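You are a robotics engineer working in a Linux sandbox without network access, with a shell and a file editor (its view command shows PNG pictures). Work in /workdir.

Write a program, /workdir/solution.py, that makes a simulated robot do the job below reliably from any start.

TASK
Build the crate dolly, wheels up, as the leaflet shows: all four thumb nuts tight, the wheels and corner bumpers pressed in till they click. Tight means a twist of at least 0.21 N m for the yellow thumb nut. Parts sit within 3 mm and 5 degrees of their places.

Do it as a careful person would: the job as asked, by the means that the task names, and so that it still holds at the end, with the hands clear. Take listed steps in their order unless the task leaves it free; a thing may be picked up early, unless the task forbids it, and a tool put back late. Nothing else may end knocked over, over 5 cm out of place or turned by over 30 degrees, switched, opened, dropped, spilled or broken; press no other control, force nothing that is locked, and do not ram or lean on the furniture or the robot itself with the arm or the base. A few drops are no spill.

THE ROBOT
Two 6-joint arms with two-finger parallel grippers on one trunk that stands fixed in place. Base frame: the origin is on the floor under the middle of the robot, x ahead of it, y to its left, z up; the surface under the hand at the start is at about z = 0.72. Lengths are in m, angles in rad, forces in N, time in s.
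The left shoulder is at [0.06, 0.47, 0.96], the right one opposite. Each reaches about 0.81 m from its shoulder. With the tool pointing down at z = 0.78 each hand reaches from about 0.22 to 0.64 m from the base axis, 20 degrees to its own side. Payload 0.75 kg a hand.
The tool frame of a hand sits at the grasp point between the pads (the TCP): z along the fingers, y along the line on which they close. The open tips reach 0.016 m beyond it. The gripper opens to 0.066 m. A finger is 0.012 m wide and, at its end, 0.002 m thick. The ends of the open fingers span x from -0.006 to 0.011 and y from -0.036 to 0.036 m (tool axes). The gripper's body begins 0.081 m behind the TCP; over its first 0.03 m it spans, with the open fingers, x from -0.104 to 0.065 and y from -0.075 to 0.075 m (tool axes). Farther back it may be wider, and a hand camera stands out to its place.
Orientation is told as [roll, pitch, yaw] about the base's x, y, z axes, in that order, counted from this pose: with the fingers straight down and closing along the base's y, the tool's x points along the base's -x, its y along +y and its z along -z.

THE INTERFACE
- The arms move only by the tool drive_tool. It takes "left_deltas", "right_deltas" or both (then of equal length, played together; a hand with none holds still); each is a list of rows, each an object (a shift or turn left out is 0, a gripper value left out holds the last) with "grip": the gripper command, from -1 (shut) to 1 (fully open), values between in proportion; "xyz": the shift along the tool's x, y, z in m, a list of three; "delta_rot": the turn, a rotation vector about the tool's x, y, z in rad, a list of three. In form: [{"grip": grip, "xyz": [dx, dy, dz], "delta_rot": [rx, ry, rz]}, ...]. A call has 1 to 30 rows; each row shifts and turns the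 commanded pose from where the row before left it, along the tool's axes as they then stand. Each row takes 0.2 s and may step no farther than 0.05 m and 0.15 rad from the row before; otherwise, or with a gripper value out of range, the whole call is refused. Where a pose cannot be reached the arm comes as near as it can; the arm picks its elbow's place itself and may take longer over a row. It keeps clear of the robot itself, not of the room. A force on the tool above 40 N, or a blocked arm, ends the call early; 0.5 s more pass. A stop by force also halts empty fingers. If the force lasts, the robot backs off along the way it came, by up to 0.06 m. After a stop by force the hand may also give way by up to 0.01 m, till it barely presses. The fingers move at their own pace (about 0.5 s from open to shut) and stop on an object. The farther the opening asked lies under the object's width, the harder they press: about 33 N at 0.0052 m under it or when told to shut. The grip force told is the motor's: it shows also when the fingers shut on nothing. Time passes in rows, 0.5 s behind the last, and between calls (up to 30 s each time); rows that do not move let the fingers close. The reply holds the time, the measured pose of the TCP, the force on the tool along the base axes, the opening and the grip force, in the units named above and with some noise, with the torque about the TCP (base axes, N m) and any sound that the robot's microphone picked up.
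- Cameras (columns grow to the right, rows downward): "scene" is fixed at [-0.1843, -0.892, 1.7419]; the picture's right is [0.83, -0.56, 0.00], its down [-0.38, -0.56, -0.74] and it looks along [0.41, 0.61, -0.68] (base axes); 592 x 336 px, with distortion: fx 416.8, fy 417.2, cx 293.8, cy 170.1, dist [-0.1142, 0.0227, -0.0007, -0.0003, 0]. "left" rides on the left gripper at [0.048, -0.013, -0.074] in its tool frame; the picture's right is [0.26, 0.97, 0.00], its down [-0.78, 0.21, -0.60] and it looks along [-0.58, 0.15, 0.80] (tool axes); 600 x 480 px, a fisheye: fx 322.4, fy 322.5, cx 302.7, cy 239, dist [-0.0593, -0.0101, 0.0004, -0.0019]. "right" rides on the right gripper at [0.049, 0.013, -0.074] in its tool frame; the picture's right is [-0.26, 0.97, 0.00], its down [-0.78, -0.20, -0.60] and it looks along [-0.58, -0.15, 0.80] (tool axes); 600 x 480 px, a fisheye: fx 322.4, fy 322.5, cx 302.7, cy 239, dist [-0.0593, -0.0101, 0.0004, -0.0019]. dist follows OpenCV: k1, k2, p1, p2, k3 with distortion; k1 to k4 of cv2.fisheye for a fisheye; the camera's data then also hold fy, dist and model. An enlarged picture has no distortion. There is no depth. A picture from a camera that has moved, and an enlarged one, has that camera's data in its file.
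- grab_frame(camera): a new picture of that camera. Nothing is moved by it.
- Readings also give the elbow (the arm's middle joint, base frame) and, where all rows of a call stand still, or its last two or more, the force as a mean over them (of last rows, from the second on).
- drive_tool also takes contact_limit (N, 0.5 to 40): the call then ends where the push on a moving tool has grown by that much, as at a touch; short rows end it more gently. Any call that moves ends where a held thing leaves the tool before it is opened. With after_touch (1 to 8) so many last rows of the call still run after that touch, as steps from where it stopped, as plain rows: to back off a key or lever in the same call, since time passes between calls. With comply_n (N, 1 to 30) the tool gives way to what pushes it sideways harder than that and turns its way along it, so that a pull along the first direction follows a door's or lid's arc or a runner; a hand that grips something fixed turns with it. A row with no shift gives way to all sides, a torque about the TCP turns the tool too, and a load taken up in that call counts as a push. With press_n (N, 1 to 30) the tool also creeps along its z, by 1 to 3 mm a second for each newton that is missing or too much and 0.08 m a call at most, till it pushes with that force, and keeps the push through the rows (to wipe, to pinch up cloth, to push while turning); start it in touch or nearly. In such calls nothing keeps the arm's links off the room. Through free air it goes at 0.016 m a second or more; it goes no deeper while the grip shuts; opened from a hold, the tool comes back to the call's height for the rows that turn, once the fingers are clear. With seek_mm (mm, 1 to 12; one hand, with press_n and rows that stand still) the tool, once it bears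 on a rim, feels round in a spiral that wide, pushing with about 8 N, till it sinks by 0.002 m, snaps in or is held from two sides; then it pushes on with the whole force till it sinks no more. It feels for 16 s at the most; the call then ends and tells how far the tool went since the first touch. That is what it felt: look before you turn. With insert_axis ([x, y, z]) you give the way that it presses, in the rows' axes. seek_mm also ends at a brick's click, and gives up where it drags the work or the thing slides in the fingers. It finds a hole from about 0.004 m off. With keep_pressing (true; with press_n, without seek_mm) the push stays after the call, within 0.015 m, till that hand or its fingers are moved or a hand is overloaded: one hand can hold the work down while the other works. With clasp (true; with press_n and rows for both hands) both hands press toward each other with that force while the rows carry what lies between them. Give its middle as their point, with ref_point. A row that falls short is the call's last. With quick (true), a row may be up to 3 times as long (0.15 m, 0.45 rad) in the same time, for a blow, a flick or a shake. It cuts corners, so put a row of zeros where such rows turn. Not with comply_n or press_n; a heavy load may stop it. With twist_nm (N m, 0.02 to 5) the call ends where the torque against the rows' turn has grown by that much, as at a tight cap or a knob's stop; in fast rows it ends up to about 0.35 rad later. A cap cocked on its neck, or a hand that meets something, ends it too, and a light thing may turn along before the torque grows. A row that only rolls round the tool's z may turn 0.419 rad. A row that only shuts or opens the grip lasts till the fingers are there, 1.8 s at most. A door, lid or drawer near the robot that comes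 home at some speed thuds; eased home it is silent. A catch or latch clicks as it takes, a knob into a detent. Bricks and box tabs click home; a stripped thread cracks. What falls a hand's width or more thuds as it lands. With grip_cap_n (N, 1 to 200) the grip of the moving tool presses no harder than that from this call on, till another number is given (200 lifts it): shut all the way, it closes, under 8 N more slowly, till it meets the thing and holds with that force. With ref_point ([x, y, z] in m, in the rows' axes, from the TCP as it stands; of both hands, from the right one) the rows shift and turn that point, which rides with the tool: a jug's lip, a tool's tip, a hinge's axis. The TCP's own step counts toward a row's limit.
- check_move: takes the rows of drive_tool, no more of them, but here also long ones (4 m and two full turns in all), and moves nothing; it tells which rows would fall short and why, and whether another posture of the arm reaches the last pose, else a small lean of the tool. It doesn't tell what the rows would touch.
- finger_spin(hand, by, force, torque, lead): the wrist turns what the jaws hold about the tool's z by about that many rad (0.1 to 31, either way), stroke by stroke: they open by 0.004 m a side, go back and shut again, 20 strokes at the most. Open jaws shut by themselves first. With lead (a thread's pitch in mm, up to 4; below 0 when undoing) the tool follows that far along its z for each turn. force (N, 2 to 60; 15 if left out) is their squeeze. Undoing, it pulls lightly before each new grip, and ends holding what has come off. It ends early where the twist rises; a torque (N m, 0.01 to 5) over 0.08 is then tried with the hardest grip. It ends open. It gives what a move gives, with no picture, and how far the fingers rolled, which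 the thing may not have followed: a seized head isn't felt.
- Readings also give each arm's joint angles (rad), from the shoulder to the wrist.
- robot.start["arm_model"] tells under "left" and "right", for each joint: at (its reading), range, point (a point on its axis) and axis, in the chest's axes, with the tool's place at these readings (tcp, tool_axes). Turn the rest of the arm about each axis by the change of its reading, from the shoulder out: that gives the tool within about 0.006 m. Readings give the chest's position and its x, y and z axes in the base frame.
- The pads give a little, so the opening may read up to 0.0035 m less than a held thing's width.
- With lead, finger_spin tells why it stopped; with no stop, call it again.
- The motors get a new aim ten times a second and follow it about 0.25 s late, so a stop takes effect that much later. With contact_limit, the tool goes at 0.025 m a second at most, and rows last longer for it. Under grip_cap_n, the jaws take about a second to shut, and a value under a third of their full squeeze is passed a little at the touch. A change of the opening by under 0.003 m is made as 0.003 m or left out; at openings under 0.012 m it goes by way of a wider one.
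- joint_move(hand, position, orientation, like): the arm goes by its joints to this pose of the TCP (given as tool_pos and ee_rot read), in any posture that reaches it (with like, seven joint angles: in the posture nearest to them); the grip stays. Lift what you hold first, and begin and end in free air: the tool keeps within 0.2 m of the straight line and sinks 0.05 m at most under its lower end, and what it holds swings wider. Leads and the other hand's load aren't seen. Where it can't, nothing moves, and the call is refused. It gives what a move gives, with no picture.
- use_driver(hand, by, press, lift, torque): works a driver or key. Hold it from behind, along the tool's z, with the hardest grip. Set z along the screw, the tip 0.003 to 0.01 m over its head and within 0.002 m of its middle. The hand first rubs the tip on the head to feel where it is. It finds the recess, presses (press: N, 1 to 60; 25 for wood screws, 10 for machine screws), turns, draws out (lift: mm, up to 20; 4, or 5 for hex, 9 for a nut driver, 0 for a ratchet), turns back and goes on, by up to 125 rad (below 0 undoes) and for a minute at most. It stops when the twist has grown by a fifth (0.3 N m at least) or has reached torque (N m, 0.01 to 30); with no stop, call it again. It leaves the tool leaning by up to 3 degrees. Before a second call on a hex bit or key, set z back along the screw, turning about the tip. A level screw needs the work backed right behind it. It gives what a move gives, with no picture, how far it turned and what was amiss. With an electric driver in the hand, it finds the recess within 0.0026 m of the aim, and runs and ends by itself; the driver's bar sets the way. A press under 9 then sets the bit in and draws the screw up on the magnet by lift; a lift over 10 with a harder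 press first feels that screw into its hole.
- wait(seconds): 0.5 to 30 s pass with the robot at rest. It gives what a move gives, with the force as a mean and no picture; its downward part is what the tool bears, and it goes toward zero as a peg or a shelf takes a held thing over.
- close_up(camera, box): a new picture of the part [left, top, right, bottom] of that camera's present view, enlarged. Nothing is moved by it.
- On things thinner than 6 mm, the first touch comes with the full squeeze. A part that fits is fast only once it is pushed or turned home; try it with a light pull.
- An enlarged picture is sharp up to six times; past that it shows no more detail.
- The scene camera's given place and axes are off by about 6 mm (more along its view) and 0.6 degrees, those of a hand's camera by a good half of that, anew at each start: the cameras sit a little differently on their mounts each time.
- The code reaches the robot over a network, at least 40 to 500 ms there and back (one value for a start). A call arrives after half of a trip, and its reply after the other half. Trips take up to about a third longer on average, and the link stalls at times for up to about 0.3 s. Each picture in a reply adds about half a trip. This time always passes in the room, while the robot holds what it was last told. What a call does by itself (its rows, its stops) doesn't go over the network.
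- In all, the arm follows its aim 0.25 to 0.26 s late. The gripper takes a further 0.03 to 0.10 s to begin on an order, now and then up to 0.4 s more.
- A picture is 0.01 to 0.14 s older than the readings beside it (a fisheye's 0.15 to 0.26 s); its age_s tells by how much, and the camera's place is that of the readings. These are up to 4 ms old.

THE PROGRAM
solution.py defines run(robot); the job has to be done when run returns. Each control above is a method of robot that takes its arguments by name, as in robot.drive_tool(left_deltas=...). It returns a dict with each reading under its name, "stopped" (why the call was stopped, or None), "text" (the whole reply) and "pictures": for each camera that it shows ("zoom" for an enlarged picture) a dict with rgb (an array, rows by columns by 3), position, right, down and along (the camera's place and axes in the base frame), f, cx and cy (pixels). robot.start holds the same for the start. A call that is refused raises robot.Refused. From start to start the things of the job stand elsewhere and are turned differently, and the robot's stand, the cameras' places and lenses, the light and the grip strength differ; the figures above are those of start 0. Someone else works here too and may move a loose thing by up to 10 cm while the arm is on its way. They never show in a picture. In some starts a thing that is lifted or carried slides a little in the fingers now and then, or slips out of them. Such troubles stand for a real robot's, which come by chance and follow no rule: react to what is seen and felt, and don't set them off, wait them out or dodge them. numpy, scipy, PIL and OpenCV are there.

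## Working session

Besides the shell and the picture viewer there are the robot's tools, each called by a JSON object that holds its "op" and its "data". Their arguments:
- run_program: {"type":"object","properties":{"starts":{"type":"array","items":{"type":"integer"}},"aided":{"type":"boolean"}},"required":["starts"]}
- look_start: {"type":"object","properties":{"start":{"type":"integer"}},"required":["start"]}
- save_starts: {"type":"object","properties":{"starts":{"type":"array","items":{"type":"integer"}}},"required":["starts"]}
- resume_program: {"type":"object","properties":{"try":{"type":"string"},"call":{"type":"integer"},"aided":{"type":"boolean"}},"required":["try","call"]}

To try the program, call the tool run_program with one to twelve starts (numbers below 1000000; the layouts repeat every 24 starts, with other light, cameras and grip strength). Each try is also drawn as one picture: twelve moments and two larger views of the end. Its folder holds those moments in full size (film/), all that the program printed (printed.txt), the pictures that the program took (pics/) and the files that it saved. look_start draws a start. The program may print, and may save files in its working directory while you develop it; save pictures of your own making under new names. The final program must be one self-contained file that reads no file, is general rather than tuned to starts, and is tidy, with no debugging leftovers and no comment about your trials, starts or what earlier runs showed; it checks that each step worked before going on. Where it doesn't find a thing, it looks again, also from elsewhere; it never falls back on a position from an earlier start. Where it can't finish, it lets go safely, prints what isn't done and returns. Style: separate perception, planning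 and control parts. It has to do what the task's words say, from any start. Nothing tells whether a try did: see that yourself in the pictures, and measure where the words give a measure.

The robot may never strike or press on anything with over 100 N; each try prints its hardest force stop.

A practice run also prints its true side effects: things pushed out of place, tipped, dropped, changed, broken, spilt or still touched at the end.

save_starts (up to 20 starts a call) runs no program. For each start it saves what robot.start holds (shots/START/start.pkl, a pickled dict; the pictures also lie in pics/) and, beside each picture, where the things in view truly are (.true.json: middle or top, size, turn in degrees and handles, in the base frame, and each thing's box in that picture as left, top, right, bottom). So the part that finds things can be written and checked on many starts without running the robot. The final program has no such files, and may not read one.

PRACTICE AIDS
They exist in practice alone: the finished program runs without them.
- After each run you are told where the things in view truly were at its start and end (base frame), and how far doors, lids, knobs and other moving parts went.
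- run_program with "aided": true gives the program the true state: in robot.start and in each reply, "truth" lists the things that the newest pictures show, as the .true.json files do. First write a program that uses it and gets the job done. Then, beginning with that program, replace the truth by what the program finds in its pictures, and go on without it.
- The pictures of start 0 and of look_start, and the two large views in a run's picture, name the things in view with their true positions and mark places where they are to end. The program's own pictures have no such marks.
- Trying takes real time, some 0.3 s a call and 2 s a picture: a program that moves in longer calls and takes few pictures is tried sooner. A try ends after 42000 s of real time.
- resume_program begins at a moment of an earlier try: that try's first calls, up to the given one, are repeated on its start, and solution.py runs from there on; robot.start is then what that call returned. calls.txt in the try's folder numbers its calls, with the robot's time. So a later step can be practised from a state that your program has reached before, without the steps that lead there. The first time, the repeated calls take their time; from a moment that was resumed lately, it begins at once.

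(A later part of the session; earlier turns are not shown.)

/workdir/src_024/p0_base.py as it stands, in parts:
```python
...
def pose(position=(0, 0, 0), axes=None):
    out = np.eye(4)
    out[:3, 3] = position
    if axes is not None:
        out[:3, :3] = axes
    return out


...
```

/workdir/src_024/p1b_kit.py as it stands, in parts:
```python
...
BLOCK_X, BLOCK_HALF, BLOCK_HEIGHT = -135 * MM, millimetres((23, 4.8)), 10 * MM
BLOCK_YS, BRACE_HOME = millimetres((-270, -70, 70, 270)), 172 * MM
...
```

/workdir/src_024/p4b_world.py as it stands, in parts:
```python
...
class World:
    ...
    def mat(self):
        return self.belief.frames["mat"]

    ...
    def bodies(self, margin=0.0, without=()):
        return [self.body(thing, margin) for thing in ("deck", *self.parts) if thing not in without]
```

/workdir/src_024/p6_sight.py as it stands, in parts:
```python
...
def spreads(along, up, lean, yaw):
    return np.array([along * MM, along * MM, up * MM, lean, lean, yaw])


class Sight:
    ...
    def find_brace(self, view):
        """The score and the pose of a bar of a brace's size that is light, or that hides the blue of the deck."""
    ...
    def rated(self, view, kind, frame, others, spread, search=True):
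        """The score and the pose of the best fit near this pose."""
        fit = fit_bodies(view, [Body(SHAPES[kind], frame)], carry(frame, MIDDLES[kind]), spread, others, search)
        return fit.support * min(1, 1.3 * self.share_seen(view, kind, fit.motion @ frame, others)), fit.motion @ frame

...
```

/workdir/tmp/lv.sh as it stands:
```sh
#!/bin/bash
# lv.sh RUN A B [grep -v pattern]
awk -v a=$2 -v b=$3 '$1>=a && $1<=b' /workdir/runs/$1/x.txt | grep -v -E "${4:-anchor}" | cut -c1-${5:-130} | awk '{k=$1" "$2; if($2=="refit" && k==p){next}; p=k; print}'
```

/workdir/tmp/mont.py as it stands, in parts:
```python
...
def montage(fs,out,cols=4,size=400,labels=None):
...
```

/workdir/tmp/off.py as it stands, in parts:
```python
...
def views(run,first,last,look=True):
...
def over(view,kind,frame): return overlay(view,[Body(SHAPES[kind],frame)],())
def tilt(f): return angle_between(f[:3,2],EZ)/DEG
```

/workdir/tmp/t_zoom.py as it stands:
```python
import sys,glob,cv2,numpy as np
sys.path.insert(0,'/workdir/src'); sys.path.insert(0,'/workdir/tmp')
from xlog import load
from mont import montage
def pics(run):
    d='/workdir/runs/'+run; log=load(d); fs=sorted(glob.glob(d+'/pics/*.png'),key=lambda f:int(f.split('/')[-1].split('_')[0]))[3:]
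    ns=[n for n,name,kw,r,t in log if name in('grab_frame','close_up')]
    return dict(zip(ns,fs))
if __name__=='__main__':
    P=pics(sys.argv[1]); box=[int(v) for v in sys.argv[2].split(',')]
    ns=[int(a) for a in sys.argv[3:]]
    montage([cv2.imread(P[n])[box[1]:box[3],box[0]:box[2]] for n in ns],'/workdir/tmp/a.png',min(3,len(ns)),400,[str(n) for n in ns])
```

```bash
cd /workdir/tmp; cat mont.py | head -30; cat > t_a.py <<'E'
from off import *
ims=[]
for n,job,v in views('024_start88',85,87):
    s,f=job.sight.find_brace(v); print(n,s,f[:3,3]*1000,tilt(f))
    ims.append(over(v,'brace',f))
    home=job.world.mat@pose((BLOCK_X,-BRACE_HOME,BLOCK_HEIGHT))
    s,f=job.sight.rated(v,'brace',home,job.world.bodies(),spreads(4,2,.02,.04)); print('home',s,f[:3,3]*1000)
    ims.append(over(v,'brace',f))
cv2.imwrite('a.png',np.vstack([np.hstack([cv2.resize(i,(800,640)) for i in ims[k:k+2]]) for k in (0,2)]))
E
python3 t_a.py
```

```text
import sys,cv2,glob,numpy as np,os
def montage(fs,out,cols=4,size=400,labels=None):
    ims=[]
    for k,f in enumerate(fs):
        i=cv2.imread(f) if isinstance(f,str) else f
        s=size/max(i.shape[:2]); i=cv2.resize(i,None,fx=s,fy=s,interpolation=cv2.INTER_AREA if s<1 else cv2.INTER_CUBIC)
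        o=np.zeros((size,size,3),np.uint8); o[:i.shape[0],:i.shape[1]]=i[:size,:size]
        lab=labels[k] if labels else (os.path.basename(f)[:-4] if isinstance(f,str) else str(k))
        cv2.putText(o,lab,(3,14),0,0.5,(0,255,0),1); ims.append(o)
    while len(ims)%cols: ims.append(np.zeros_like(ims[0]))
    cv2.imwrite(out,np.vstack([np.hstack(ims[i:i+cols]) for i in range(0,len(ims),cols)]))
if __name__=='__main__':
    run=glob.glob(f'/workdir/runs/{sys.argv[1]}*')[0]
    ns=[]
    for a in sys.argv[4:]:
        ns+= list(range(int(a.split('-')[0]),int(a.split('-')[1])+1)) if '-' in a else [int(a)]
    fs=[f for n in ns for f in sorted(glob.glob(f'{run}/pics/{n:03d}_*.png'))]
    montage(fs,'/workdir/tmp/a.png',int(sys.argv[2]),int(sys.argv[3]))
85 0.545956231074327 [ 299.1 -202.4  714.1] 11.157305131366567
home 0.5922228739713297 [ 360.  -150.6  732.6]
87 0.5511857725129247 [ 300.7 -147.3  718. ] 5.296354921777919
home 0.918307959580559 [ 357.6 -149.5  736.5]
```

View /workdir/tmp/a.png

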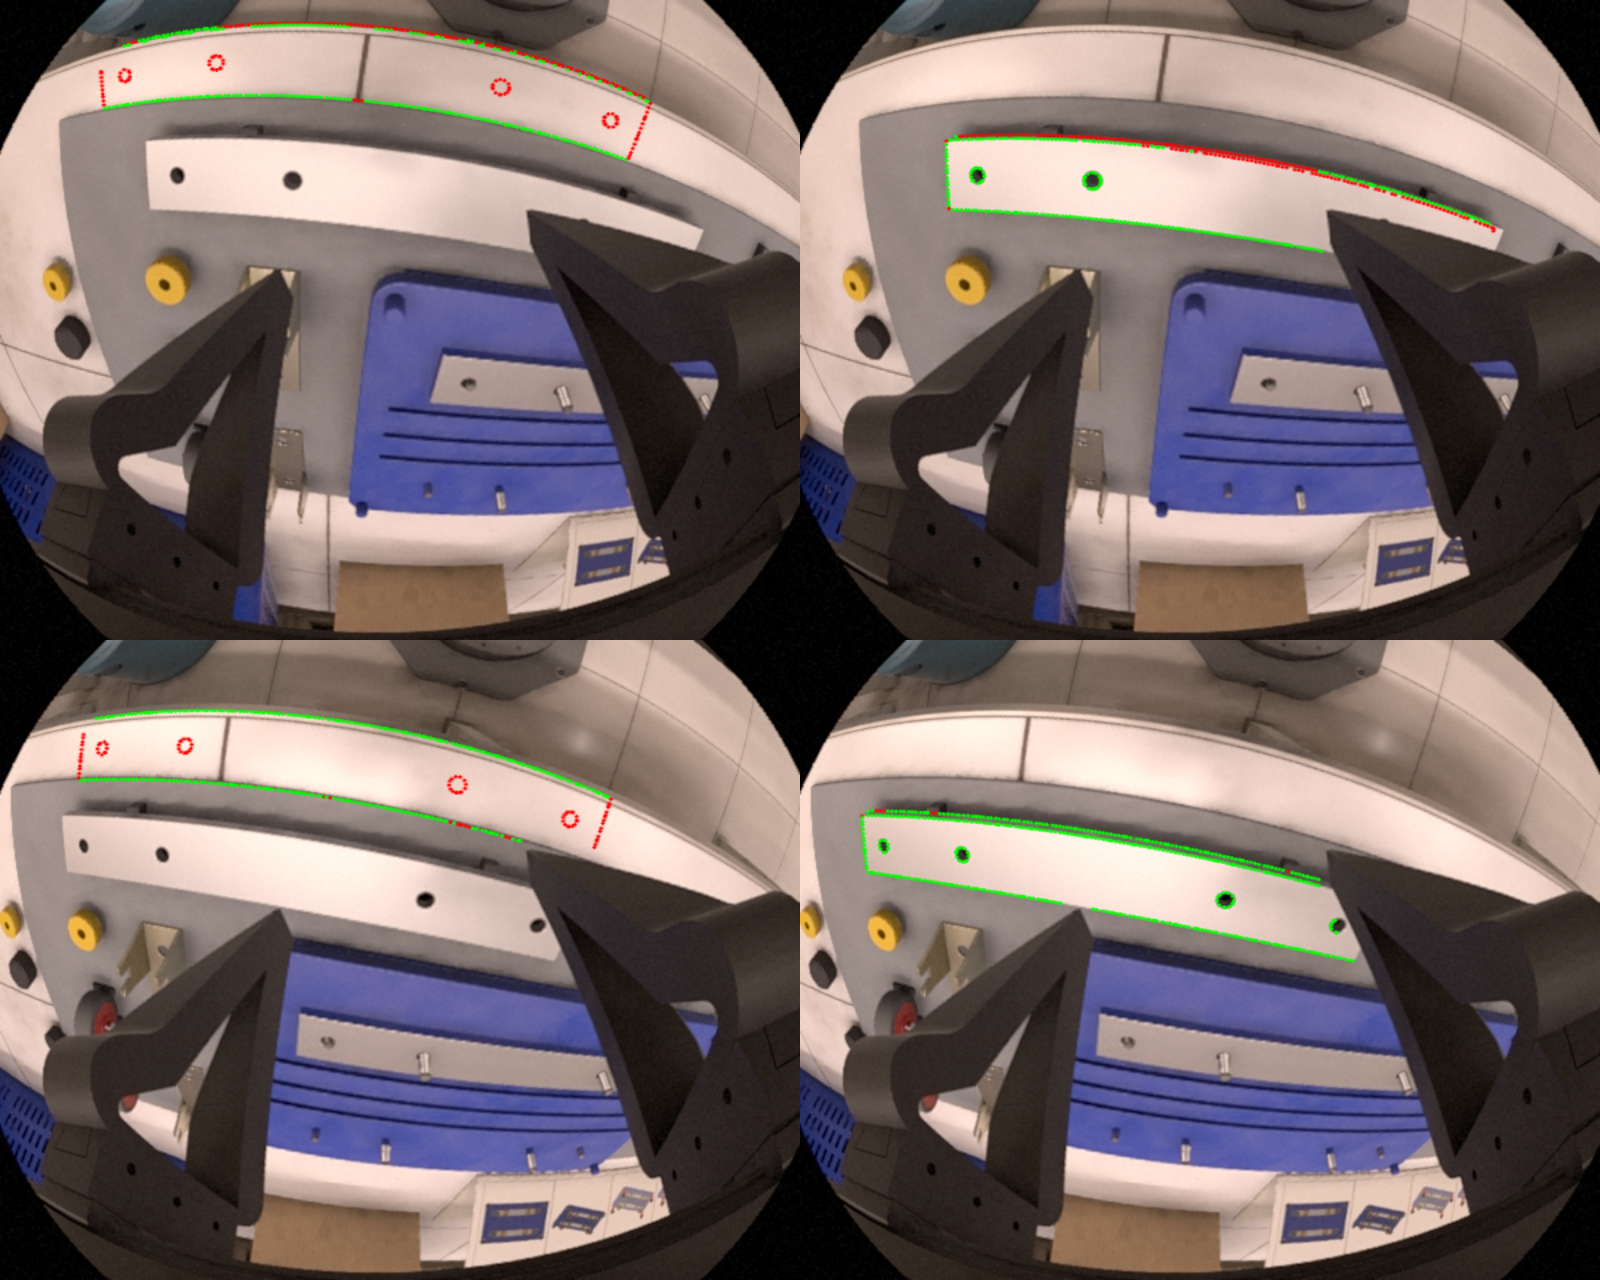

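```bash
cd /workdir/tmp; grep -E "ADMIT|FORGET|STEP|SEARCH|TROUBLE|STOP" ../runs/024_start90/x.txt | cut -c1-260 | grep -v "^ " | head -70; bash lv.sh 024_start90 281 287 | cut -c1-200
```

```text
5 ADMIT fork 0.49 [ 493.7 -188.9  728.1] tilt 0 []
5 ADMIT fork 0.52 [ 493.2 -188.3  729.1] tilt 0 []
5 ADMIT fork 0.47 [ 621.9 -191.4  726.5] tilt 1 []
5 ADMIT nut 0.50 [ 468.6 -239.6  726.1] tilt 0 []
5 ADMIT wheel 0.73 [ 564.5 -261.6  751.5] tilt 89 []
5 ADMIT wheel 0.80 [ 655.3 -262.9  751.4] tilt 89 []
7 ADMIT nut 0.79 [ 470.3 -242.5  726.3] tilt 1 []
11 ADMIT nut 0.66 [ 502.5 -389.2  719.5] tilt 1 []
13 ADMIT bumper 0.88 [ 677.5 -380.   719.8] tilt 0 []
15 ADMIT bumper 0.62 [ 592.5 -366.9  730. ] tilt 16 []
17 ADMIT bumper 0.96 [ 596.9 -373.6  722.8] tilt 9 []
22 ADMIT fork 0.53 [616.2 330.6 726. ] tilt 1 []
22 ADMIT bumper 0.92 [630.2 458.2 726.7] tilt 0 []
22 ADMIT bumper 0.60 [534.8 439.3 727. ] tilt 0 []
24 ADMIT nut 0.78 [348.7 402.1 719.5] tilt 1 []
24 ADMIT nut 0.74 [351.7 205.4 719.2] tilt 0 []
26 ADMIT bumper 0.88 [533.5 441.7 726.7] tilt 0 []
30 ADMIT wheel 0.80 [634.9 568.7 738. ] tilt 0 []
32 ADMIT fork 0.63 [616.4 332.  725.9] tilt 1 []
32 ADMIT wheel 0.76 [696.9 393.7 744.9] tilt 1 []
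36 SEARCH fork 0
63 ADMIT fork 0.55 [ 526.2 -690.1  735.6] tilt 89 []
63 STEP carry left brace [-135.3  172.2    9.9] grip 6 cost 1.4 to near
93 STEP carry left nut [-193.8  135.4   -6.9] grip 0 cost 0.0 to ('mat', array([-60., 275.,   0.]))
113 STEP carry left brace [-135.5 -172.5   10.2] grip 8 cost 2.8 to ('deck', array([-12.,  40.,   4.]))
137 STEP Shift(station=(-0.094, -0.011), pitch=8)
164 STEP carry left brace [-10.9  37.9   4.6] grip 7 cost 1.6 to far
195 STEP carry left fork [ 71.4 258.5   0.2] grip 1 cost 0.7 to far left
224 STEP carry right fork [ -55.9 -257.4    1.1] grip 0 cost 2.2 to near right
250 STEP carry right fork [  70.7 -258.9    1.8] grip 3 cost 2.2 to far right
281 STEP Nudge(cost=np.float64(7.0), hand=<p10_job.Hand object at 0x7f3102f0b250>, part=<p10_job.Part object at 0x7f3102acbf70>, start=array([[-0. ,  0. , -1. ,  0. ],
283 STOP ['stopped in row 23 (right hand): the force on the tool passed its limit at 40 N (the readings are from after the stop); the commanded pose is now the measured one']
284 TROUBLE stopped in row 23 (right hand): the force on the tool passed its limit at 40 N (the readings are from after the stop); the commanded pose is now the measured one 
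284 STEP Nudge(cost=np.float64(7.0), hand=<p10_job.Hand object at 0x7f3102f0b250>, part=<p10_job.Part object at 0x7f3102acbf70>, start=array([[-0. ,  0. , -1. ,  0. ],
285 STOP ['stopped in row 6 (right hand): the force on the tool passed its limit at 40 N (the readings are from after the stop); the commanded pose is now the measured one']
286 TROUBLE stopped in row 6 (right hand): the force on the tool passed its limit at 40 N (the readings are from after the stop); the commanded pose is now the measured one 
286 STEP Nudge(cost=np.float64(7.0), hand=<p10_job.Hand object at 0x7f3102f0b250>, part=<p10_job.Part object at 0x7f3102acbf70>, start=array([[-0. ,  0. , -1. ,  0. ],
287 STOP ['stopped in row 6 (right hand): the force on the tool passed its limit at 40 N (the readings are from after the stop); the commanded pose is now the measured one']
288 TROUBLE stopped in row 6 (right hand): the force on the tool passed its limit at 40 N (the readings are from after the stop); the commanded pose is now the measured one 
288 STEP Nudge(cost=np.float64(7.0), hand=<p10_job.Hand object at 0x7f3102f0b250>, part=<p10_job.Part object at 0x7f3102acbf70>, start=array([[-0. ,  0. , -1. ,  0. ],
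289 STOP ['stopped in row 7 (right hand): the force on the tool passed its limit at 40 N (the readings are from after the stop); the commanded pose is now the measured one']
290 TROUBLE stopped in row 7 (right hand): the force on the tool passed its limit at 40 N (the readings are from after the stop); the commanded pose is now the measured one 
290 STEP Nudge(cost=np.float64(7.0), hand=<p10_job.Hand object at 0x7f3102f0b250>, part=<p10_job.Part object at 0x7f3102acbf70>, start=array([[-0. ,  0. , -1. ,  0. ],
291 STOP ['stopped in row 7 (right hand): the force on the tool passed its limit at 40 N (the readings are from after the stop); the commanded pose is now the measured one']
292 TROUBLE stopped in row 7 (right hand): the force on the tool passed its limit at 40 N (the readings are from after the stop); the commanded pose is now the measured one 
292 STEP Nudge(cost=np.float64(7.0), hand=<p10_job.Hand object at 0x7f3102f0b250>, part=<p10_job.Part object at 0x7f3102acbf70>, start=array([[-0. ,  0. , -1. ,  0. ],
293 STOP ['stopped in row 7 (right hand): the arm was blocked (hand on something outside); the commanded pose is now the measured one']
294 TROUBLE stopped in row 7 (right hand): the arm was blocked (hand on something outside); the commanded pose is now the measured one 
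294 STEP None
295 STOP ['stopped in row 8 (right hand): the arm was blocked; the commanded pose is now the measured one']
296 TROUBLE stopped in row 8 (right hand): the arm was blocked; the commanded pose is now the measured one 
296 STEP None
298 ADMIT wheel 0.77 [ 565.2 -254.   750.3] tilt 90 []
298 ADMIT wheel 0.67 [ 656.4 -254.   749.9] tilt 89 []
298 ADMIT bumper 0.79 [ 590.6 -350.8  725.2] tilt 8 []
300 ADMIT nut 0.78 [ 469.7 -233.7  725.8] tilt 1 []
304 ADMIT nut 0.69 [ 503.9 -379.3  719.8] tilt 1 []
306 ADMIT bumper 0.64 [ 676.6 -365.6  719.7] tilt 0 []
316 ADMIT nut 0.75 [483.8 350.6 725.3] tilt 0 []
316 ADMIT bumper 0.95 [630.3 461.9 726.6] tilt 0 []
316 ADMIT bumper 0.95 [534.6 443.2 726.7] tilt 0 []
318 ADMIT nut 0.76 [348.7 405.2 719.9] tilt 0 []
324 ADMIT wheel 0.82 [634.5 570.5 738.1] tilt 0 []
326 ADMIT wheel 0.76 [697.  395.1 744.6] tilt 1 []
330 SEARCH fork 0
332 STOP ['stopped in row 12 (right hand): the force on the tool passed its limit at 57 N (the readings are from after the stop); the commanded pose is now the measured one']
333 TROUBLE stopped in row 12 (right hand): the force on the tool passed its limit at 57 N (the readings are from after the stop); the commanded pose is now the measured one 
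333 SEARCH fork 1
334 STOP ['stopped in row 4 (right hand): the force on the tool passed its limit at 49 N (the readings are from after the stop); the commanded pose is now the measured one']
335 TROUBLE stopped in row 4 (right hand): the force on the tool passed its limit at 49 N (the readings are from after the stop); the commanded pose is now the measured one 
281   refit fork 0.57 281 [ 0.1  0.3  1.4 -2.7 -5.3  0.6]
281   verify fork far right [0.3 1.5 6. ]
281 CHECKPOINT t=512 cpu=57
281 STEP Nudge(cost=np.float64(7.0), hand=<p10_job.Hand object at 0x7f3102f0b250>, part=<p10_job.Part object at 0x7f3102acbf70>, s
283 STOP ['stopped in row 23 (right hand): the force on the tool passed its limit at 40 N (the readings are from after the stop); 
284 TROUBLE stopped in row 23 (right hand): the force on the tool passed its limit at 40 N (the readings are from after the stop);
284 CHECKPOINT t=521 cpu=58
284 STEP Nudge(cost=np.float64(7.0), hand=<p10_job.Hand object at 0x7f3102f0b250>, part=<p10_job.Part object at 0x7f3102acbf70>, s
285 STOP ['stopped in row 6 (right hand): the force on the tool passed its limit at 40 N (the readings are from after the stop); t
286 TROUBLE stopped in row 6 (right hand): the force on the tool passed its limit at 40 N (the readings are from after the stop); 
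286 CHECKPOINT t=524 cpu=58
286 STEP Nudge(cost=np.float64(7.0), hand=<p10_job.Hand object at 0x7f3102f0b250>, part=<p10_job.Part object at 0x7f3102acbf70>, s
287 STOP ['stopped in row 6 (right hand): the force on the tool passed its limit at 40 N (the readings are from after the stop); t
```

```bash
cd /workdir/tmp; grep -E "ADMIT|FORGET|STEP|SEARCH|TROUBLE|STOP" ../runs/024_start93/x.txt | cut -c1-200 | grep -v "^ " | head -60
```

```text
5 ADMIT fork 0.55 [ 431.4 -291.5  726.5] tilt 0 []
5 ADMIT nut 0.60 [ 420.4 -359.   726.3] tilt 0 []
5 ADMIT wheel 0.70 [ 501.1 -363.3  751. ] tilt 89 []
5 ADMIT wheel 0.68 [ 591.9 -364.4  751.2] tilt 90 []
5 ADMIT bumper 0.83 [ 538.8 -447.5  726.9] tilt 1 []
9 ADMIT nut 0.63 [ 345.6 -489.5  719.4] tilt 1 []
15 ADMIT fork 0.55 [ 596.  -293.1  726.1] tilt 1 []
15 ADMIT bumper 0.84 [ 666.5 -448.5  724.2] tilt 15 []
22 ADMIT fork 0.54 [424.5 228.6 727. ] tilt 0 []
22 ADMIT bumper 0.88 [545.2 308.4 726. ] tilt 0 []
22 ADMIT bumper 0.68 [436.6 331.8 726.6] tilt 0 []
24 ADMIT nut 0.66 [283.3 215.2 719.6] tilt 1 []
24 ADMIT wheel 0.66 [290.9 158.3 739. ] tilt 1 []
24 ADMIT bumper 0.89 [437.6 332.2 726.1] tilt 0 []
26 ADMIT nut 0.61 [368.1 386.9 724.3] tilt 4 []
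32 ADMIT fork 0.49 [553.1 229.8 725.8] tilt 0 []
32 ADMIT wheel 0.79 [645.8 296.8 745. ] tilt 0 []
36 STEP carry right brace [-135.1 -172.4    9.9] grip 5 cost 1.3 to near
67 STEP carry left wheel [-190.2  188.6   13. ] grip 19 cost 2.5 to ('mat', array([140., 385.,  19.]))
78 STOP ['stopped in row 10 (left hand): the held thing left the tool; the commanded pose is now the measured one']
79 TROUBLE stopped in row 10 (left hand): the held thing left the tool; the commanded pose is now the measured one 
79 SEARCH wheel 0
82 ADMIT wheel 0.70 [382.6 216.7 745.2] tilt 31 []
82 STEP carry left brace [-135.3  172.5    9.8] grip 7 cost 2.8 to ('deck', array([-12.,  65.,   4.]))
101 STEP carry left nut [-196.6  245.3   -7.1] grip 0 cost 0.5 to ('mat', array([140., 385.,   0.]))
121 STEP carry left fork [-55.  258.6   0.3] grip 0 cost 1.1 to ('mat', array([ 20., 385.,   0.]))
132 STOP ['stopped in row 7 (left hand): the held thing left the tool; the commanded pose is now the measured one']
133 TROUBLE stopped in row 7 (left hand): the held thing left the tool; the commanded pose is now the measured one 
133 SEARCH fork 0
142 FORGET wheel [647.8 294.1 745.4]
144 FORGET wheel [373.3 216.  744.3]
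154 ADMIT fork 0.49 [553.1 228.  726.5] tilt 1 []
154 ADMIT fork 0.50 [553.  227.8 726.8] tilt 1 []
178 SEARCH wheel 0
181 ADMIT wheel 0.65 [359.9 212.8 745.7] tilt 27 []
181 SEARCH wheel 0
187 ADMIT wheel 0.61 [616.6 288.8 745.6] tilt 30 []
187 STEP carry left fork [ 72.1 258.6   0.6] grip 0 cost 1.4 to ('mat', array([ 20., 275.,   0.]))
206 STEP carry left wheel [-121.3  242.9   19.6] grip 16 cost 2.7 to ('mat', array([-100.,  330.,   19.]))
226 STEP Shift(station=(-0.094, 0.011), pitch=8)
256 STEP carry right brace [-11.2  66.    4.6] grip 6 cost 1.2 to far
290 SEARCH fork 1
296 ADMIT fork 0.50 [501.  246.6 726. ] tilt 0 []
336 SEARCH fork 2
380 SEARCH fork 3
385 ADMIT fork 0.64 [500.5 246.7 726.6] tilt 0 []
424 STEP carry left fork [ 19.5 276.1   0.8] grip 0 cost 0.4 to far left
450 STEP carry right fork [ -56.1 -259.1    0.7] grip 0 cost 1.0 to far right
481 STEP carry right fork [ 110.1 -255.5   -0.2] grip 0 cost 2.0 to near right
513 STEP None
513 STEP None
516 ADMIT nut 0.75 [ 419.4 -355.5  725.8] tilt 0 []
516 ADMIT wheel 0.52 [ 590.8 -358.   750.5] tilt 90 []
516 ADMIT wheel 0.72 [ 500.  -358.4  750.3] tilt 89 []
516 ADMIT bumper 0.76 [ 537.7 -440.8  726.8] tilt 2 []
520 ADMIT nut 0.69 [ 346.8 -484.7  719.2] tilt 1 []
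526 ADMIT bumper 0.74 [ 670.2 -439.2  721. ] tilt 11 []
536 ADMIT wheel 0.60 [383.1 299.8 745.1] tilt 0 []
536 ADMIT bumper 0.82 [438.2 333.6 725.8] tilt 0 []
538 ADMIT nut 0.49 [368.6 387.3 724.5] tilt 4 []
```

```bash
cd /workdir/tmp; cat > t_a.py <<'E'
from off import *
P=pics('024_start90')
montage([P[n] for n in (22,24,26,63)],'a.png',2,750)
E
python3 t_a.py
```

```text
(no output)
```

View /workdir/tmp/a.png

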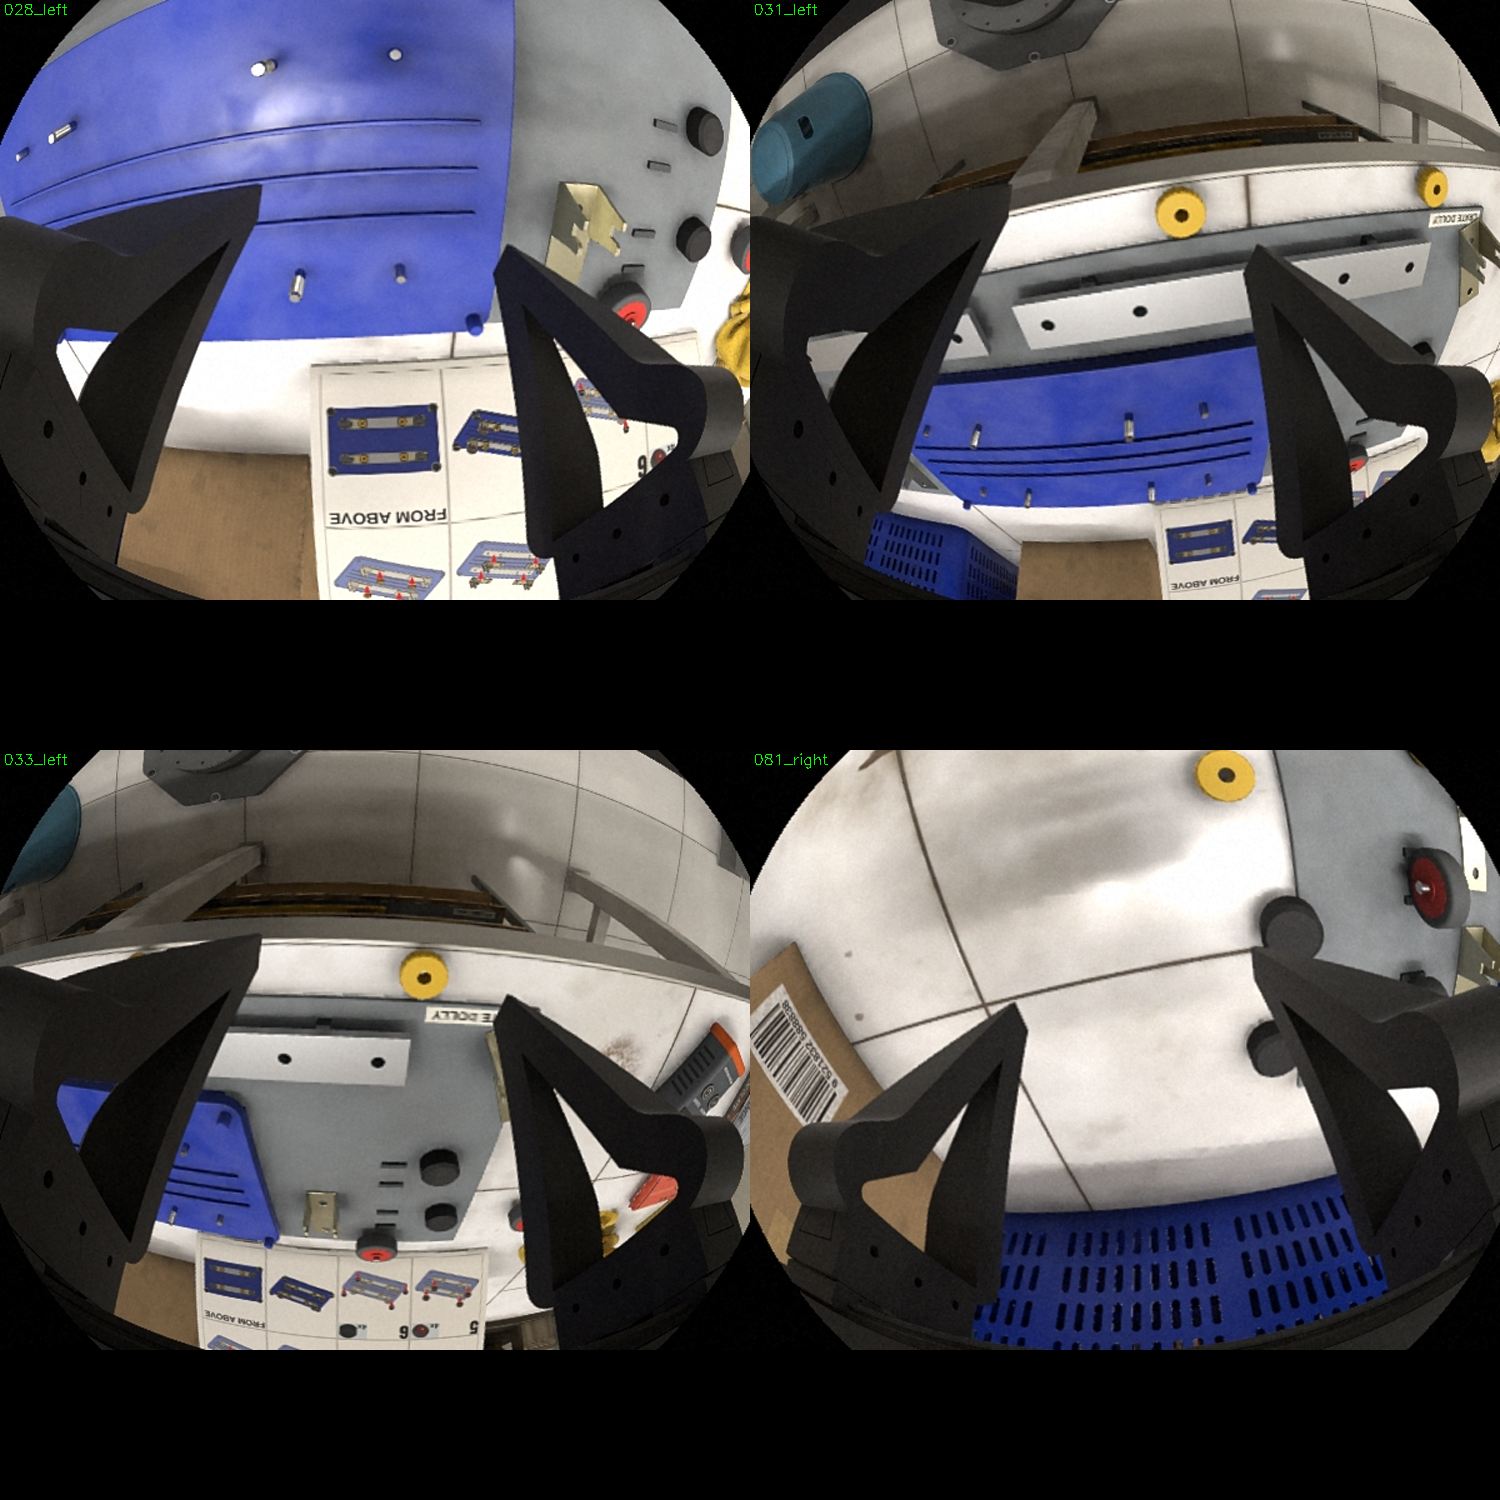

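View /workdir/runs/024_start93/film.png

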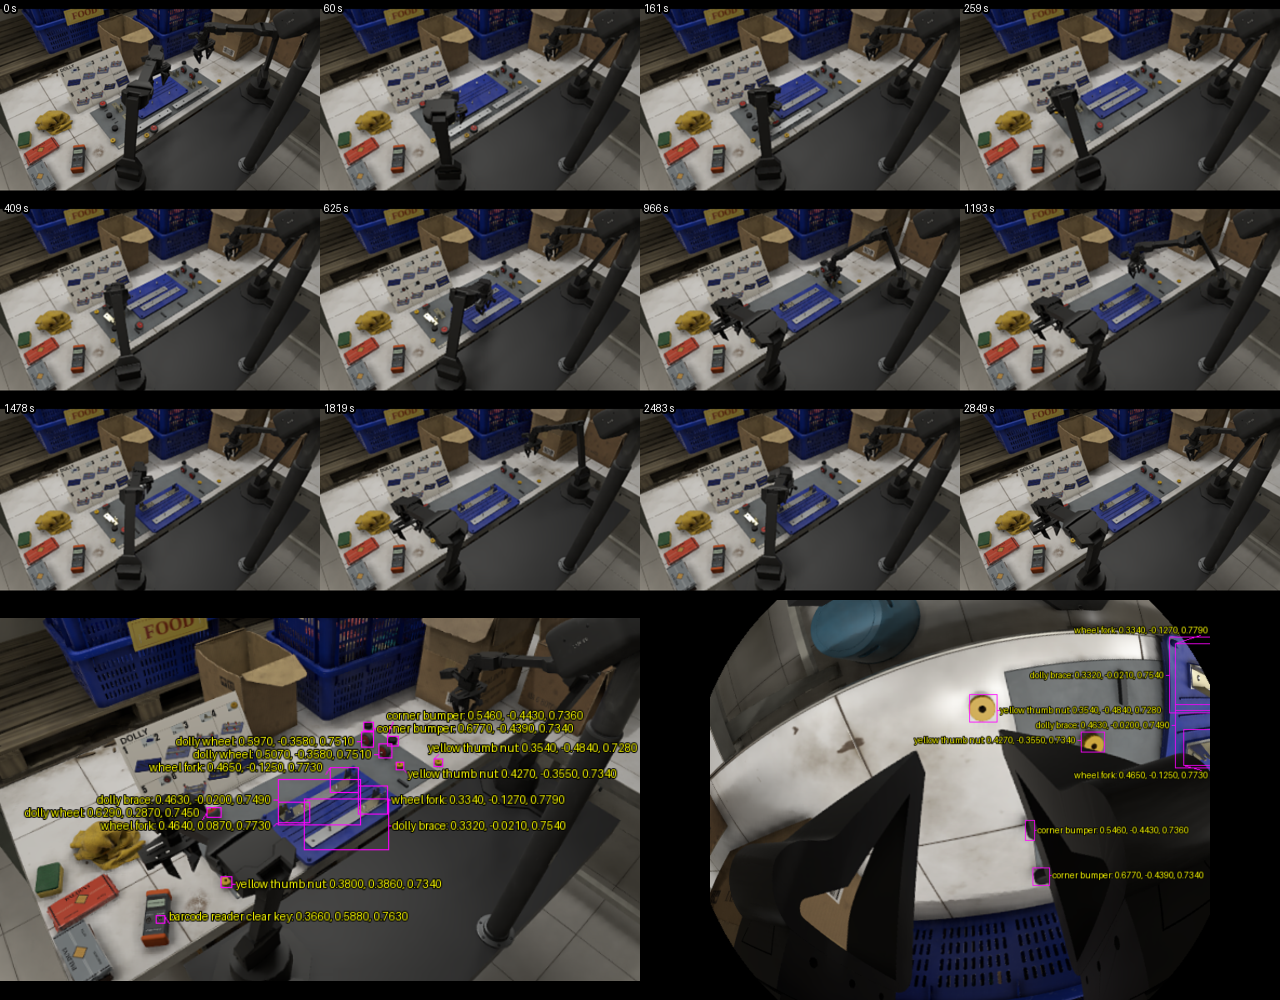

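```bash
cd /workdir/tmp; cat > t_a.py <<'E'
from off import *
P=pics('024_start93'); Q=pics('024_start90')
a=[n for n in P if 133<n<150][:6]; b=[n for n in Q if 36<n<56][2:8]
montage([P[n] for n in a]+[Q[n] for n in b],'a.png',4,480,[str(n) for n in a+b])
E
python3 t_a.py; cat ../src/p3_view.py
```

```text
from p0_base import *
from p1_shape import *
# ======================================================================
# Perception: pictures, and fitting shapes to their edges
# ======================================================================

COLOUR_TRUST = np.array([0, 0.9, 0.6, 0.7, 0.4, 0.8, 0.8])


def edge_strength(gradient):
    """0 for the grain of a picture, towards 1 for a plain edge."""
    square = np.maximum(gradient - 0.006, 0) ** 2
    return square / (square + 0.022 ** 2)


class View:
    """One picture with its lens and the pose of its camera."""

    BINS = 8

    def __init__(self, picture):
        self.rgb = np.asarray(picture["rgb"])
        self.height, self.width = self.rgb.shape[:2]
        self.model = picture.get("model") if picture.get("dist") is not None else None
        self.dist = picture.get("dist")
        self.focal = np.array([picture["f"], picture.get("fy", picture["f"])], float)
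        self.centre = np.array([picture["cx"], picture["cy"]], float)
        axes = np.array([picture["right"], picture["down"], picture["along"]], float).T
        self.frame = pose(picture["position"], Rotation.from_matrix(axes).as_matrix())
        self.blockers = []
        self.tone = cv2.GaussianBlur(np.log(self.rgb.astype(np.float32) + 20), (0, 0), 0.8)
        self._cache = {}

    @property
    def eye(self):
        return self.frame[:3, 3]

    def project(self, points):
        local = (np.asarray(points, float) - self.eye) @ self.frame[:3, :3]
        if self.model == "fisheye":
            off_axis = np.maximum(np.hypot(local[..., 0], local[..., 1]), 1e-9)
            angle = np.minimum(np.arctan2(off_axis, local[..., 2]), 1.5)
            flat = local[..., :2] * (self._fisheye(angle) / off_axis)[..., None]
        else:
            flat = local[..., :2] / np.maximum(local[..., 2:], 1e-4)
            if self.model:
                flat = self._radial(flat)
        return flat * self.focal + self.centre

    def _fisheye(self, angle):
        k1, k2, k3, k4 = self.dist
        square = angle * angle
        return angle * (1 + square * (k1 + square * (k2 + square * (k3 + square * k4))))

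    def _radial(self, flat):
        k1, k2, p1, p2, k3 = self.dist
        x, y = flat[..., 0], flat[..., 1]
        square = np.minimum(x * x + y * y, 1.5)
        gain = 1 + square * (k1 + square * (k2 + square * k3))
        return np.stack([x * gain + 2 * p1 * x * y + p2 * (square + 2 * x * x),
                         y * gain + 2 * p2 * x * y + p1 * (square + 2 * y * y)], -1)

    def contains(self, pixels, border=3):
        inside = ((pixels[..., 0] > border) & (pixels[..., 0] < self.width - 1 - border)
                  & (pixels[..., 1] > border) & (pixels[..., 1] < self.height - 1 - border))
        if self.model == "fisheye":
            inside &= np.linalg.norm(pixels - self.centre, axis=-1) < 0.49 * self.width
        return inside

    def sees(self, points, bodies=()):
        seen = self.contains(self.project(points))
        for body in (*self.blockers, *bodies):
            if seen.any():
                seen[seen] = ~body.hides(self.eye, points[seen])
        return seen

    def sample(self, image, pixels):
        """The image's values at a table of pixels."""
        return cv2.remap(image, np.asarray(pixels, np.float32), None, cv2.INTER_LINEAR,
                         borderMode=cv2.BORDER_REPLICATE)

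    def cached(self, key, make):
        if key not in self._cache:
            self._cache[key] = make()
        return self._cache[key]

    def chroma(self):
        """Yellowness and redness, with the light's colour cast taken out."""
        red, green, blue = cv2.split(self.tone)
        yellowness, redness = (red + green) / 2 - blue, red - green
        grey = (np.abs(yellowness) < 0.18) & (np.abs(redness) < 0.18) & (green > 4.5) & (self.rgb.max(2) < 250)
        if grey.sum() > 2000:
            yellowness -= np.median(yellowness[grey][::7])
            redness -= np.median(redness[grey][::7])
        return yellowness, redness

    def colour(self, name):
        """A picture that steps by about 1 between a thing of this colour and what is round it."""
        def make():
            if name in ("light", "dark"):
                return self.tone.mean(2) * (3.0 if name == "light" else -3.0)
            yellowness, redness = self.cached("chroma", self.chroma)
            if name == "blue":
                return ramp(-yellowness, 0.12, 0.38)
            if name == "red":
                return ramp(redness, 0.25, 0.5)
            if name == "yellow":
                return ramp(yellowness, 0.35, 0.65) * ramp(redness, 0.55, 0.4)
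            return (ramp(yellowness, 0.07, 0.15) * ramp(yellowness, 0.65, 0.5) * ramp(redness, 0.2, 0.1)
                    * ramp(self.tone[..., 1], 3.9, 4.2))
        return self.cached(name, make)

    def edge_maps(self, blur):
        """How near each pixel is to an edge, for each direction of its normal; coarser with more blur."""
        def sharp():
            dx = cv2.Sobel(self.tone, cv2.CV_32F, 1, 0, scale=1 / 8)
            dy = cv2.Sobel(self.tone, cv2.CV_32F, 0, 1, scale=1 / 8)
            xx, xy, yy = (cv2.transform(product, np.full((1, 3), 1 / 3)) for product in (dx * dx, dx * dy, dy * dy))
            spread = np.hypot(xx - yy, 2 * xy) + 1e-12
            size = np.sqrt(spread)
            strength = edge_strength(size) * (size > 0.75 * cv2.dilate(size, np.ones((3, 3), np.uint8)))
            cosine, sine = (xx - yy) / spread, 2 * xy / spread
            return [(255 * strength * np.clip(2 * math.cos(a) * cosine + 2 * math.sin(a) * sine - 1, 0, 1))
                    .astype(np.uint8) for a in np.arange(self.BINS) * 2 * math.pi / self.BINS]

        def make():
            step = max(1, blur // 4)
            box = np.ones((2 * (blur // 2) + 1,) * 2, np.uint8)
            maps = np.array([cv2.GaussianBlur(cv2.dilate(m, box)[::step, ::step], (0, 0), 0.6 * blur / step)
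                             for m in self.cached("edges", sharp)])
            maps[:, [0, -1], :] = maps[:, :, [0, -1]] = 0
            return maps
        return self.cached(("edges", blur), make)


class Outline:
    """The edge points of some bodies that a view shows, spread evenly over the picture."""

    def __init__(self, view, bodies, others=(), spacing=4.0):
        self.view = view
        pieces = []
        for body in bodies:
            points, tangents, outward, colours, weights = body.shape.outline(carry(inverse(body.frame), view.eye))
            axes = body.frame[:3, :3].T
            pieces.append((carry(body.frame, points), tangents @ axes, outward @ axes, colours, weights * body.weight))
        points, tangents, outward, colours, weights = (np.concatenate(piece) for piece in zip(*pieces))
        pixels = view.project(points)
        keep = view.contains(pixels) & (np.abs((tangents * unit(points - view.eye)).sum(1)) < 0.968)
        keep = np.flatnonzero(keep)
        keep = keep[view.sees(points[keep], (*bodies, *others))]
        keep = keep[np.unique((pixels[keep] // spacing).astype(int) @ (1, 4096), return_index=True)[1]]
        self.points, self.pixels, self.colours, self.weights = points[keep], pixels[keep], colours[keep], weights[keep]
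        along, out = (view.project(self.points + 0.1 * MM * way[keep]) - self.pixels for way in (tangents, outward))
        normals = unit(along)[:, ::-1] * (1, -1)
        self.normals = normals * np.where((normals * out).sum(1) < 0, -1, 1)[:, None]

    def __len__(self):
        return len(self.points)

    def thin_out(self, count, random):
        """Keep so many points, the weighty ones rather, which then all count the same."""
        chances = np.cumsum(self.weights)
        keep = np.searchsorted(chances, (np.arange(count) + random.random()) / count * chances[-1])
        keep, repeats = np.unique(keep, return_counts=True)
        self.points, self.pixels, self.normals = self.points[keep], self.pixels[keep], self.normals[keep]
        self.colours, self.weights = self.colours[keep], repeats / count

    def flow(self, pivot):
        """Pixels moved by each point per unit of twist about the pivot: (points, 2, 6)."""
        step = 0.05 * MM
        shift = np.stack([self.view.project(self.points + step * axis) - self.pixels for axis in np.eye(3)], -1) / step
        return np.concatenate([shift, np.cross((self.points - pivot)[:, None, :], shift)], -1)

    def colour_steps(self, pixels, gap):
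        """For a row of pixels for each point: how well the colours to both sides suit its edge."""
        factors = np.ones(pixels.shape[:2], np.float32)
        for index in np.unique(self.colours[self.colours > 0]):
            own = self.colours == index
            image, side = self.view.colour(COLOURS[index]), gap * self.normals[own, None, :]
            step = self.view.sample(image, pixels[own] - side) - self.view.sample(image, pixels[own] + side)
            factors[own] = 1 - COLOUR_TRUST[index] * ramp(step, 0.6, 0.1)
        return factors

    def scores(self, shifts, blur):
        """How well the outline lies on edges, for each column of a table of shifts of its points."""
        maps, step = self.view.edge_maps(blur), max(1, blur // 4)
        pixels = self.pixels[:, None, :].astype(np.float32) + shifts
        columns = np.clip(pixels[..., 0] / step + 0.5, 0, maps.shape[2] - 1).astype(np.int32)
        rows = np.clip(pixels[..., 1] / step + 0.5, 0, maps.shape[1] - 1).astype(np.int32)
        bins = np.round(np.arctan2(self.normals[:, 1], self.normals[:, 0]) / math.pi * View.BINS).astype(int)
        near = maps[bins[:, None] % View.BINS, rows, columns] * self.colour_steps(pixels, 1.5 + 0.7 * blur)
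        return self.weights @ near / (255 * self.weights.sum())

    def edges_found(self, reach):
        """Offsets and strengths of the picture's edges along each point's normal."""
        steps = np.arange(-reach - 2, reach + 3, dtype=float)
        across = self.pixels[:, None, :] + steps[None, :, None] * self.normals[:, None, :]
        along = self.normals[:, None, ::-1] * (1, -1)
        left, middle, right = (self.view.sample(self.view.tone, across + k * along) for k in (-1.3, 0, 1.3))
        profile = (left + middle + right) / 3
        normal = np.sqrt(((profile[:, 2:] - profile[:, :-2]) ** 2).mean(2)) / 2
        sideways = np.sqrt(((right - left) ** 2).mean(2))[:, 2:-2] / 2.6
        before, here, after = normal[:, :-2], normal[:, 1:-1], normal[:, 2:]
        peak = (here >= before) & (here > after) & (sideways < 0.6 * here)
        offsets = steps[2:-2] + 0.5 * (before - after) / np.minimum(before - 2 * here + after, -1e-9)
        strengths = edge_strength(here) * self.colour_steps(across[:, 2:-2], 2.5)
        return np.where(peak, offsets, 0), np.where(peak, strengths, 0)


class Fit:
    """A fitted twist about a pivot, the share of the outline that bears it out, and what the edges tell."""

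    def __init__(self, pivot, twist):
        self.pivot, self.twist = pivot, twist
        self.support, self.count = 0.0, 0
        self.information, self.evidence = np.zeros((6, 6)), np.zeros(6)

    @property
    def motion(self):
        return twisted(np.eye(4), self.twist, self.pivot)


def moved_bodies(bodies, motion):
    return [Body(b.shape, motion @ b.frame, b.margin, b.weight) for b in bodies]


def search_motion(view, bodies, others, pivot, spread, keep=3):
    """Twists that bring the outlines roughly onto edges, best first: a shrinking random search."""
    random = np.random.default_rng(0)
    outline = Outline(view, bodies, others, spacing=5.0)
    if len(outline) < 5:
        return [np.zeros(6)]
    outline.thin_out(240, random)
    flow = (outline.flow(pivot) @ spread).astype(np.float32)
    gains, modes = np.linalg.eigh(np.einsum("n,nij,nik->jk", outline.weights, flow, flow))
    gains = np.sqrt(np.maximum(gains, 1e-9))

    def score(trials, blur):
        shifts = (flow @ trials.T.astype(np.float32)).transpose(0, 2, 1)
        return outline.scores(shifts, blur) - 0.004 * (trials * trials).sum(1)

    def distinct(trials, scores, apart, count):
        scaled, chosen = trials @ modes * gains, []
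        while len(chosen) < count and scores.max() > -np.inf:
            chosen.append(scores.argmax())
            scores[np.linalg.norm(scaled - scaled[chosen[-1]], axis=1) < apart] = -np.inf
        return trials[chosen]

    blurs = [b for b in (16, 8, 4) if b < 0.8 * gains.max()] + [2]
    trials = np.vstack([np.zeros(6), 1.2 * random.standard_normal((600 * len(blurs), 6))])
    for blur in blurs:
        trials = distinct(trials, score(trials, blur), blur, 12)
        for size in (1.0, 0.7, 0.4):
            steps = random.standard_normal((len(trials), 32, 6)) * np.minimum(size * blur / gains, 0.6)
            steps[:, 0] = 0
            near = trials[:, None] + steps @ modes.T
            best = score(near.reshape(-1, 6), blur).reshape(len(trials), -1).argmax(1)
            trials = near[np.arange(len(trials)), best]
    return list(distinct(trials, score(trials, 2), 3, keep) @ spread.T)


def refine_motion(view, bodies, others, pivot, spread, twist, widths=(4.0, 2.0, 1.0)):
    """Least squares on the nearest edges, with the spread as the prior."""
    prior = np.linalg.inv(spread @ spread.T)
    fit = Fit(pivot, twist)
    for width in widths:
        outline = Outline(view, moved_bodies(bodies, fit.motion), others)
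        if len(outline) < 5:
            return Fit(pivot, twist)
        rates = np.einsum("ni,nij->nj", outline.normals, outline.flow(pivot + fit.twist[:3]))
        offsets, strengths = outline.edges_found(int(2.5 * width) + 1)
        rows, step = np.arange(len(rates)), np.zeros(6)
        for scale in np.geomspace(width, max(0.5 * width, 0.7), 5):
            misses = offsets - (rates @ step)[:, None]
            weights = strengths / (1 + (misses / (1.5 * scale)) ** 2) ** 2
            best = weights.argmax(1)
            weight, miss = weights[rows, best] * outline.weights, misses[rows, best]
            weighted = rates * weight[:, None] / (1.5 * scale) ** 2
            fit.information = weighted.T @ rates
            step = step + np.linalg.solve(prior + fit.information, weighted.T @ miss - prior @ (fit.twist + step))
        fit.twist = np.r_[fit.twist[:3] + step[:3], turn_vector(turn(step[3:]) @ turn(fit.twist[3:]))]
        fit.evidence = (prior + fit.information) @ fit.twist
        fit.support, fit.count = float(weight.sum() / outline.weights.sum()), len(weight)
    return fit


def fit_bodies(view, bodies, pivot, spread, others=(), search=True):
    """The rigid motion of the bodies that lays their outlines on the edges in the view."""
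    spread = np.diag(spread) if np.ndim(spread) == 1 else spread
    starts = [np.zeros(6), *(search_motion(view, bodies, others, pivot, spread) if search else [])]
    fits = [refine_motion(view, bodies, others, pivot, spread, twist) for twist in starts]
    return max(fits, key=lambda fit: fit.support - 0.004 * np.square(np.linalg.solve(spread, fit.twist)).sum())
```

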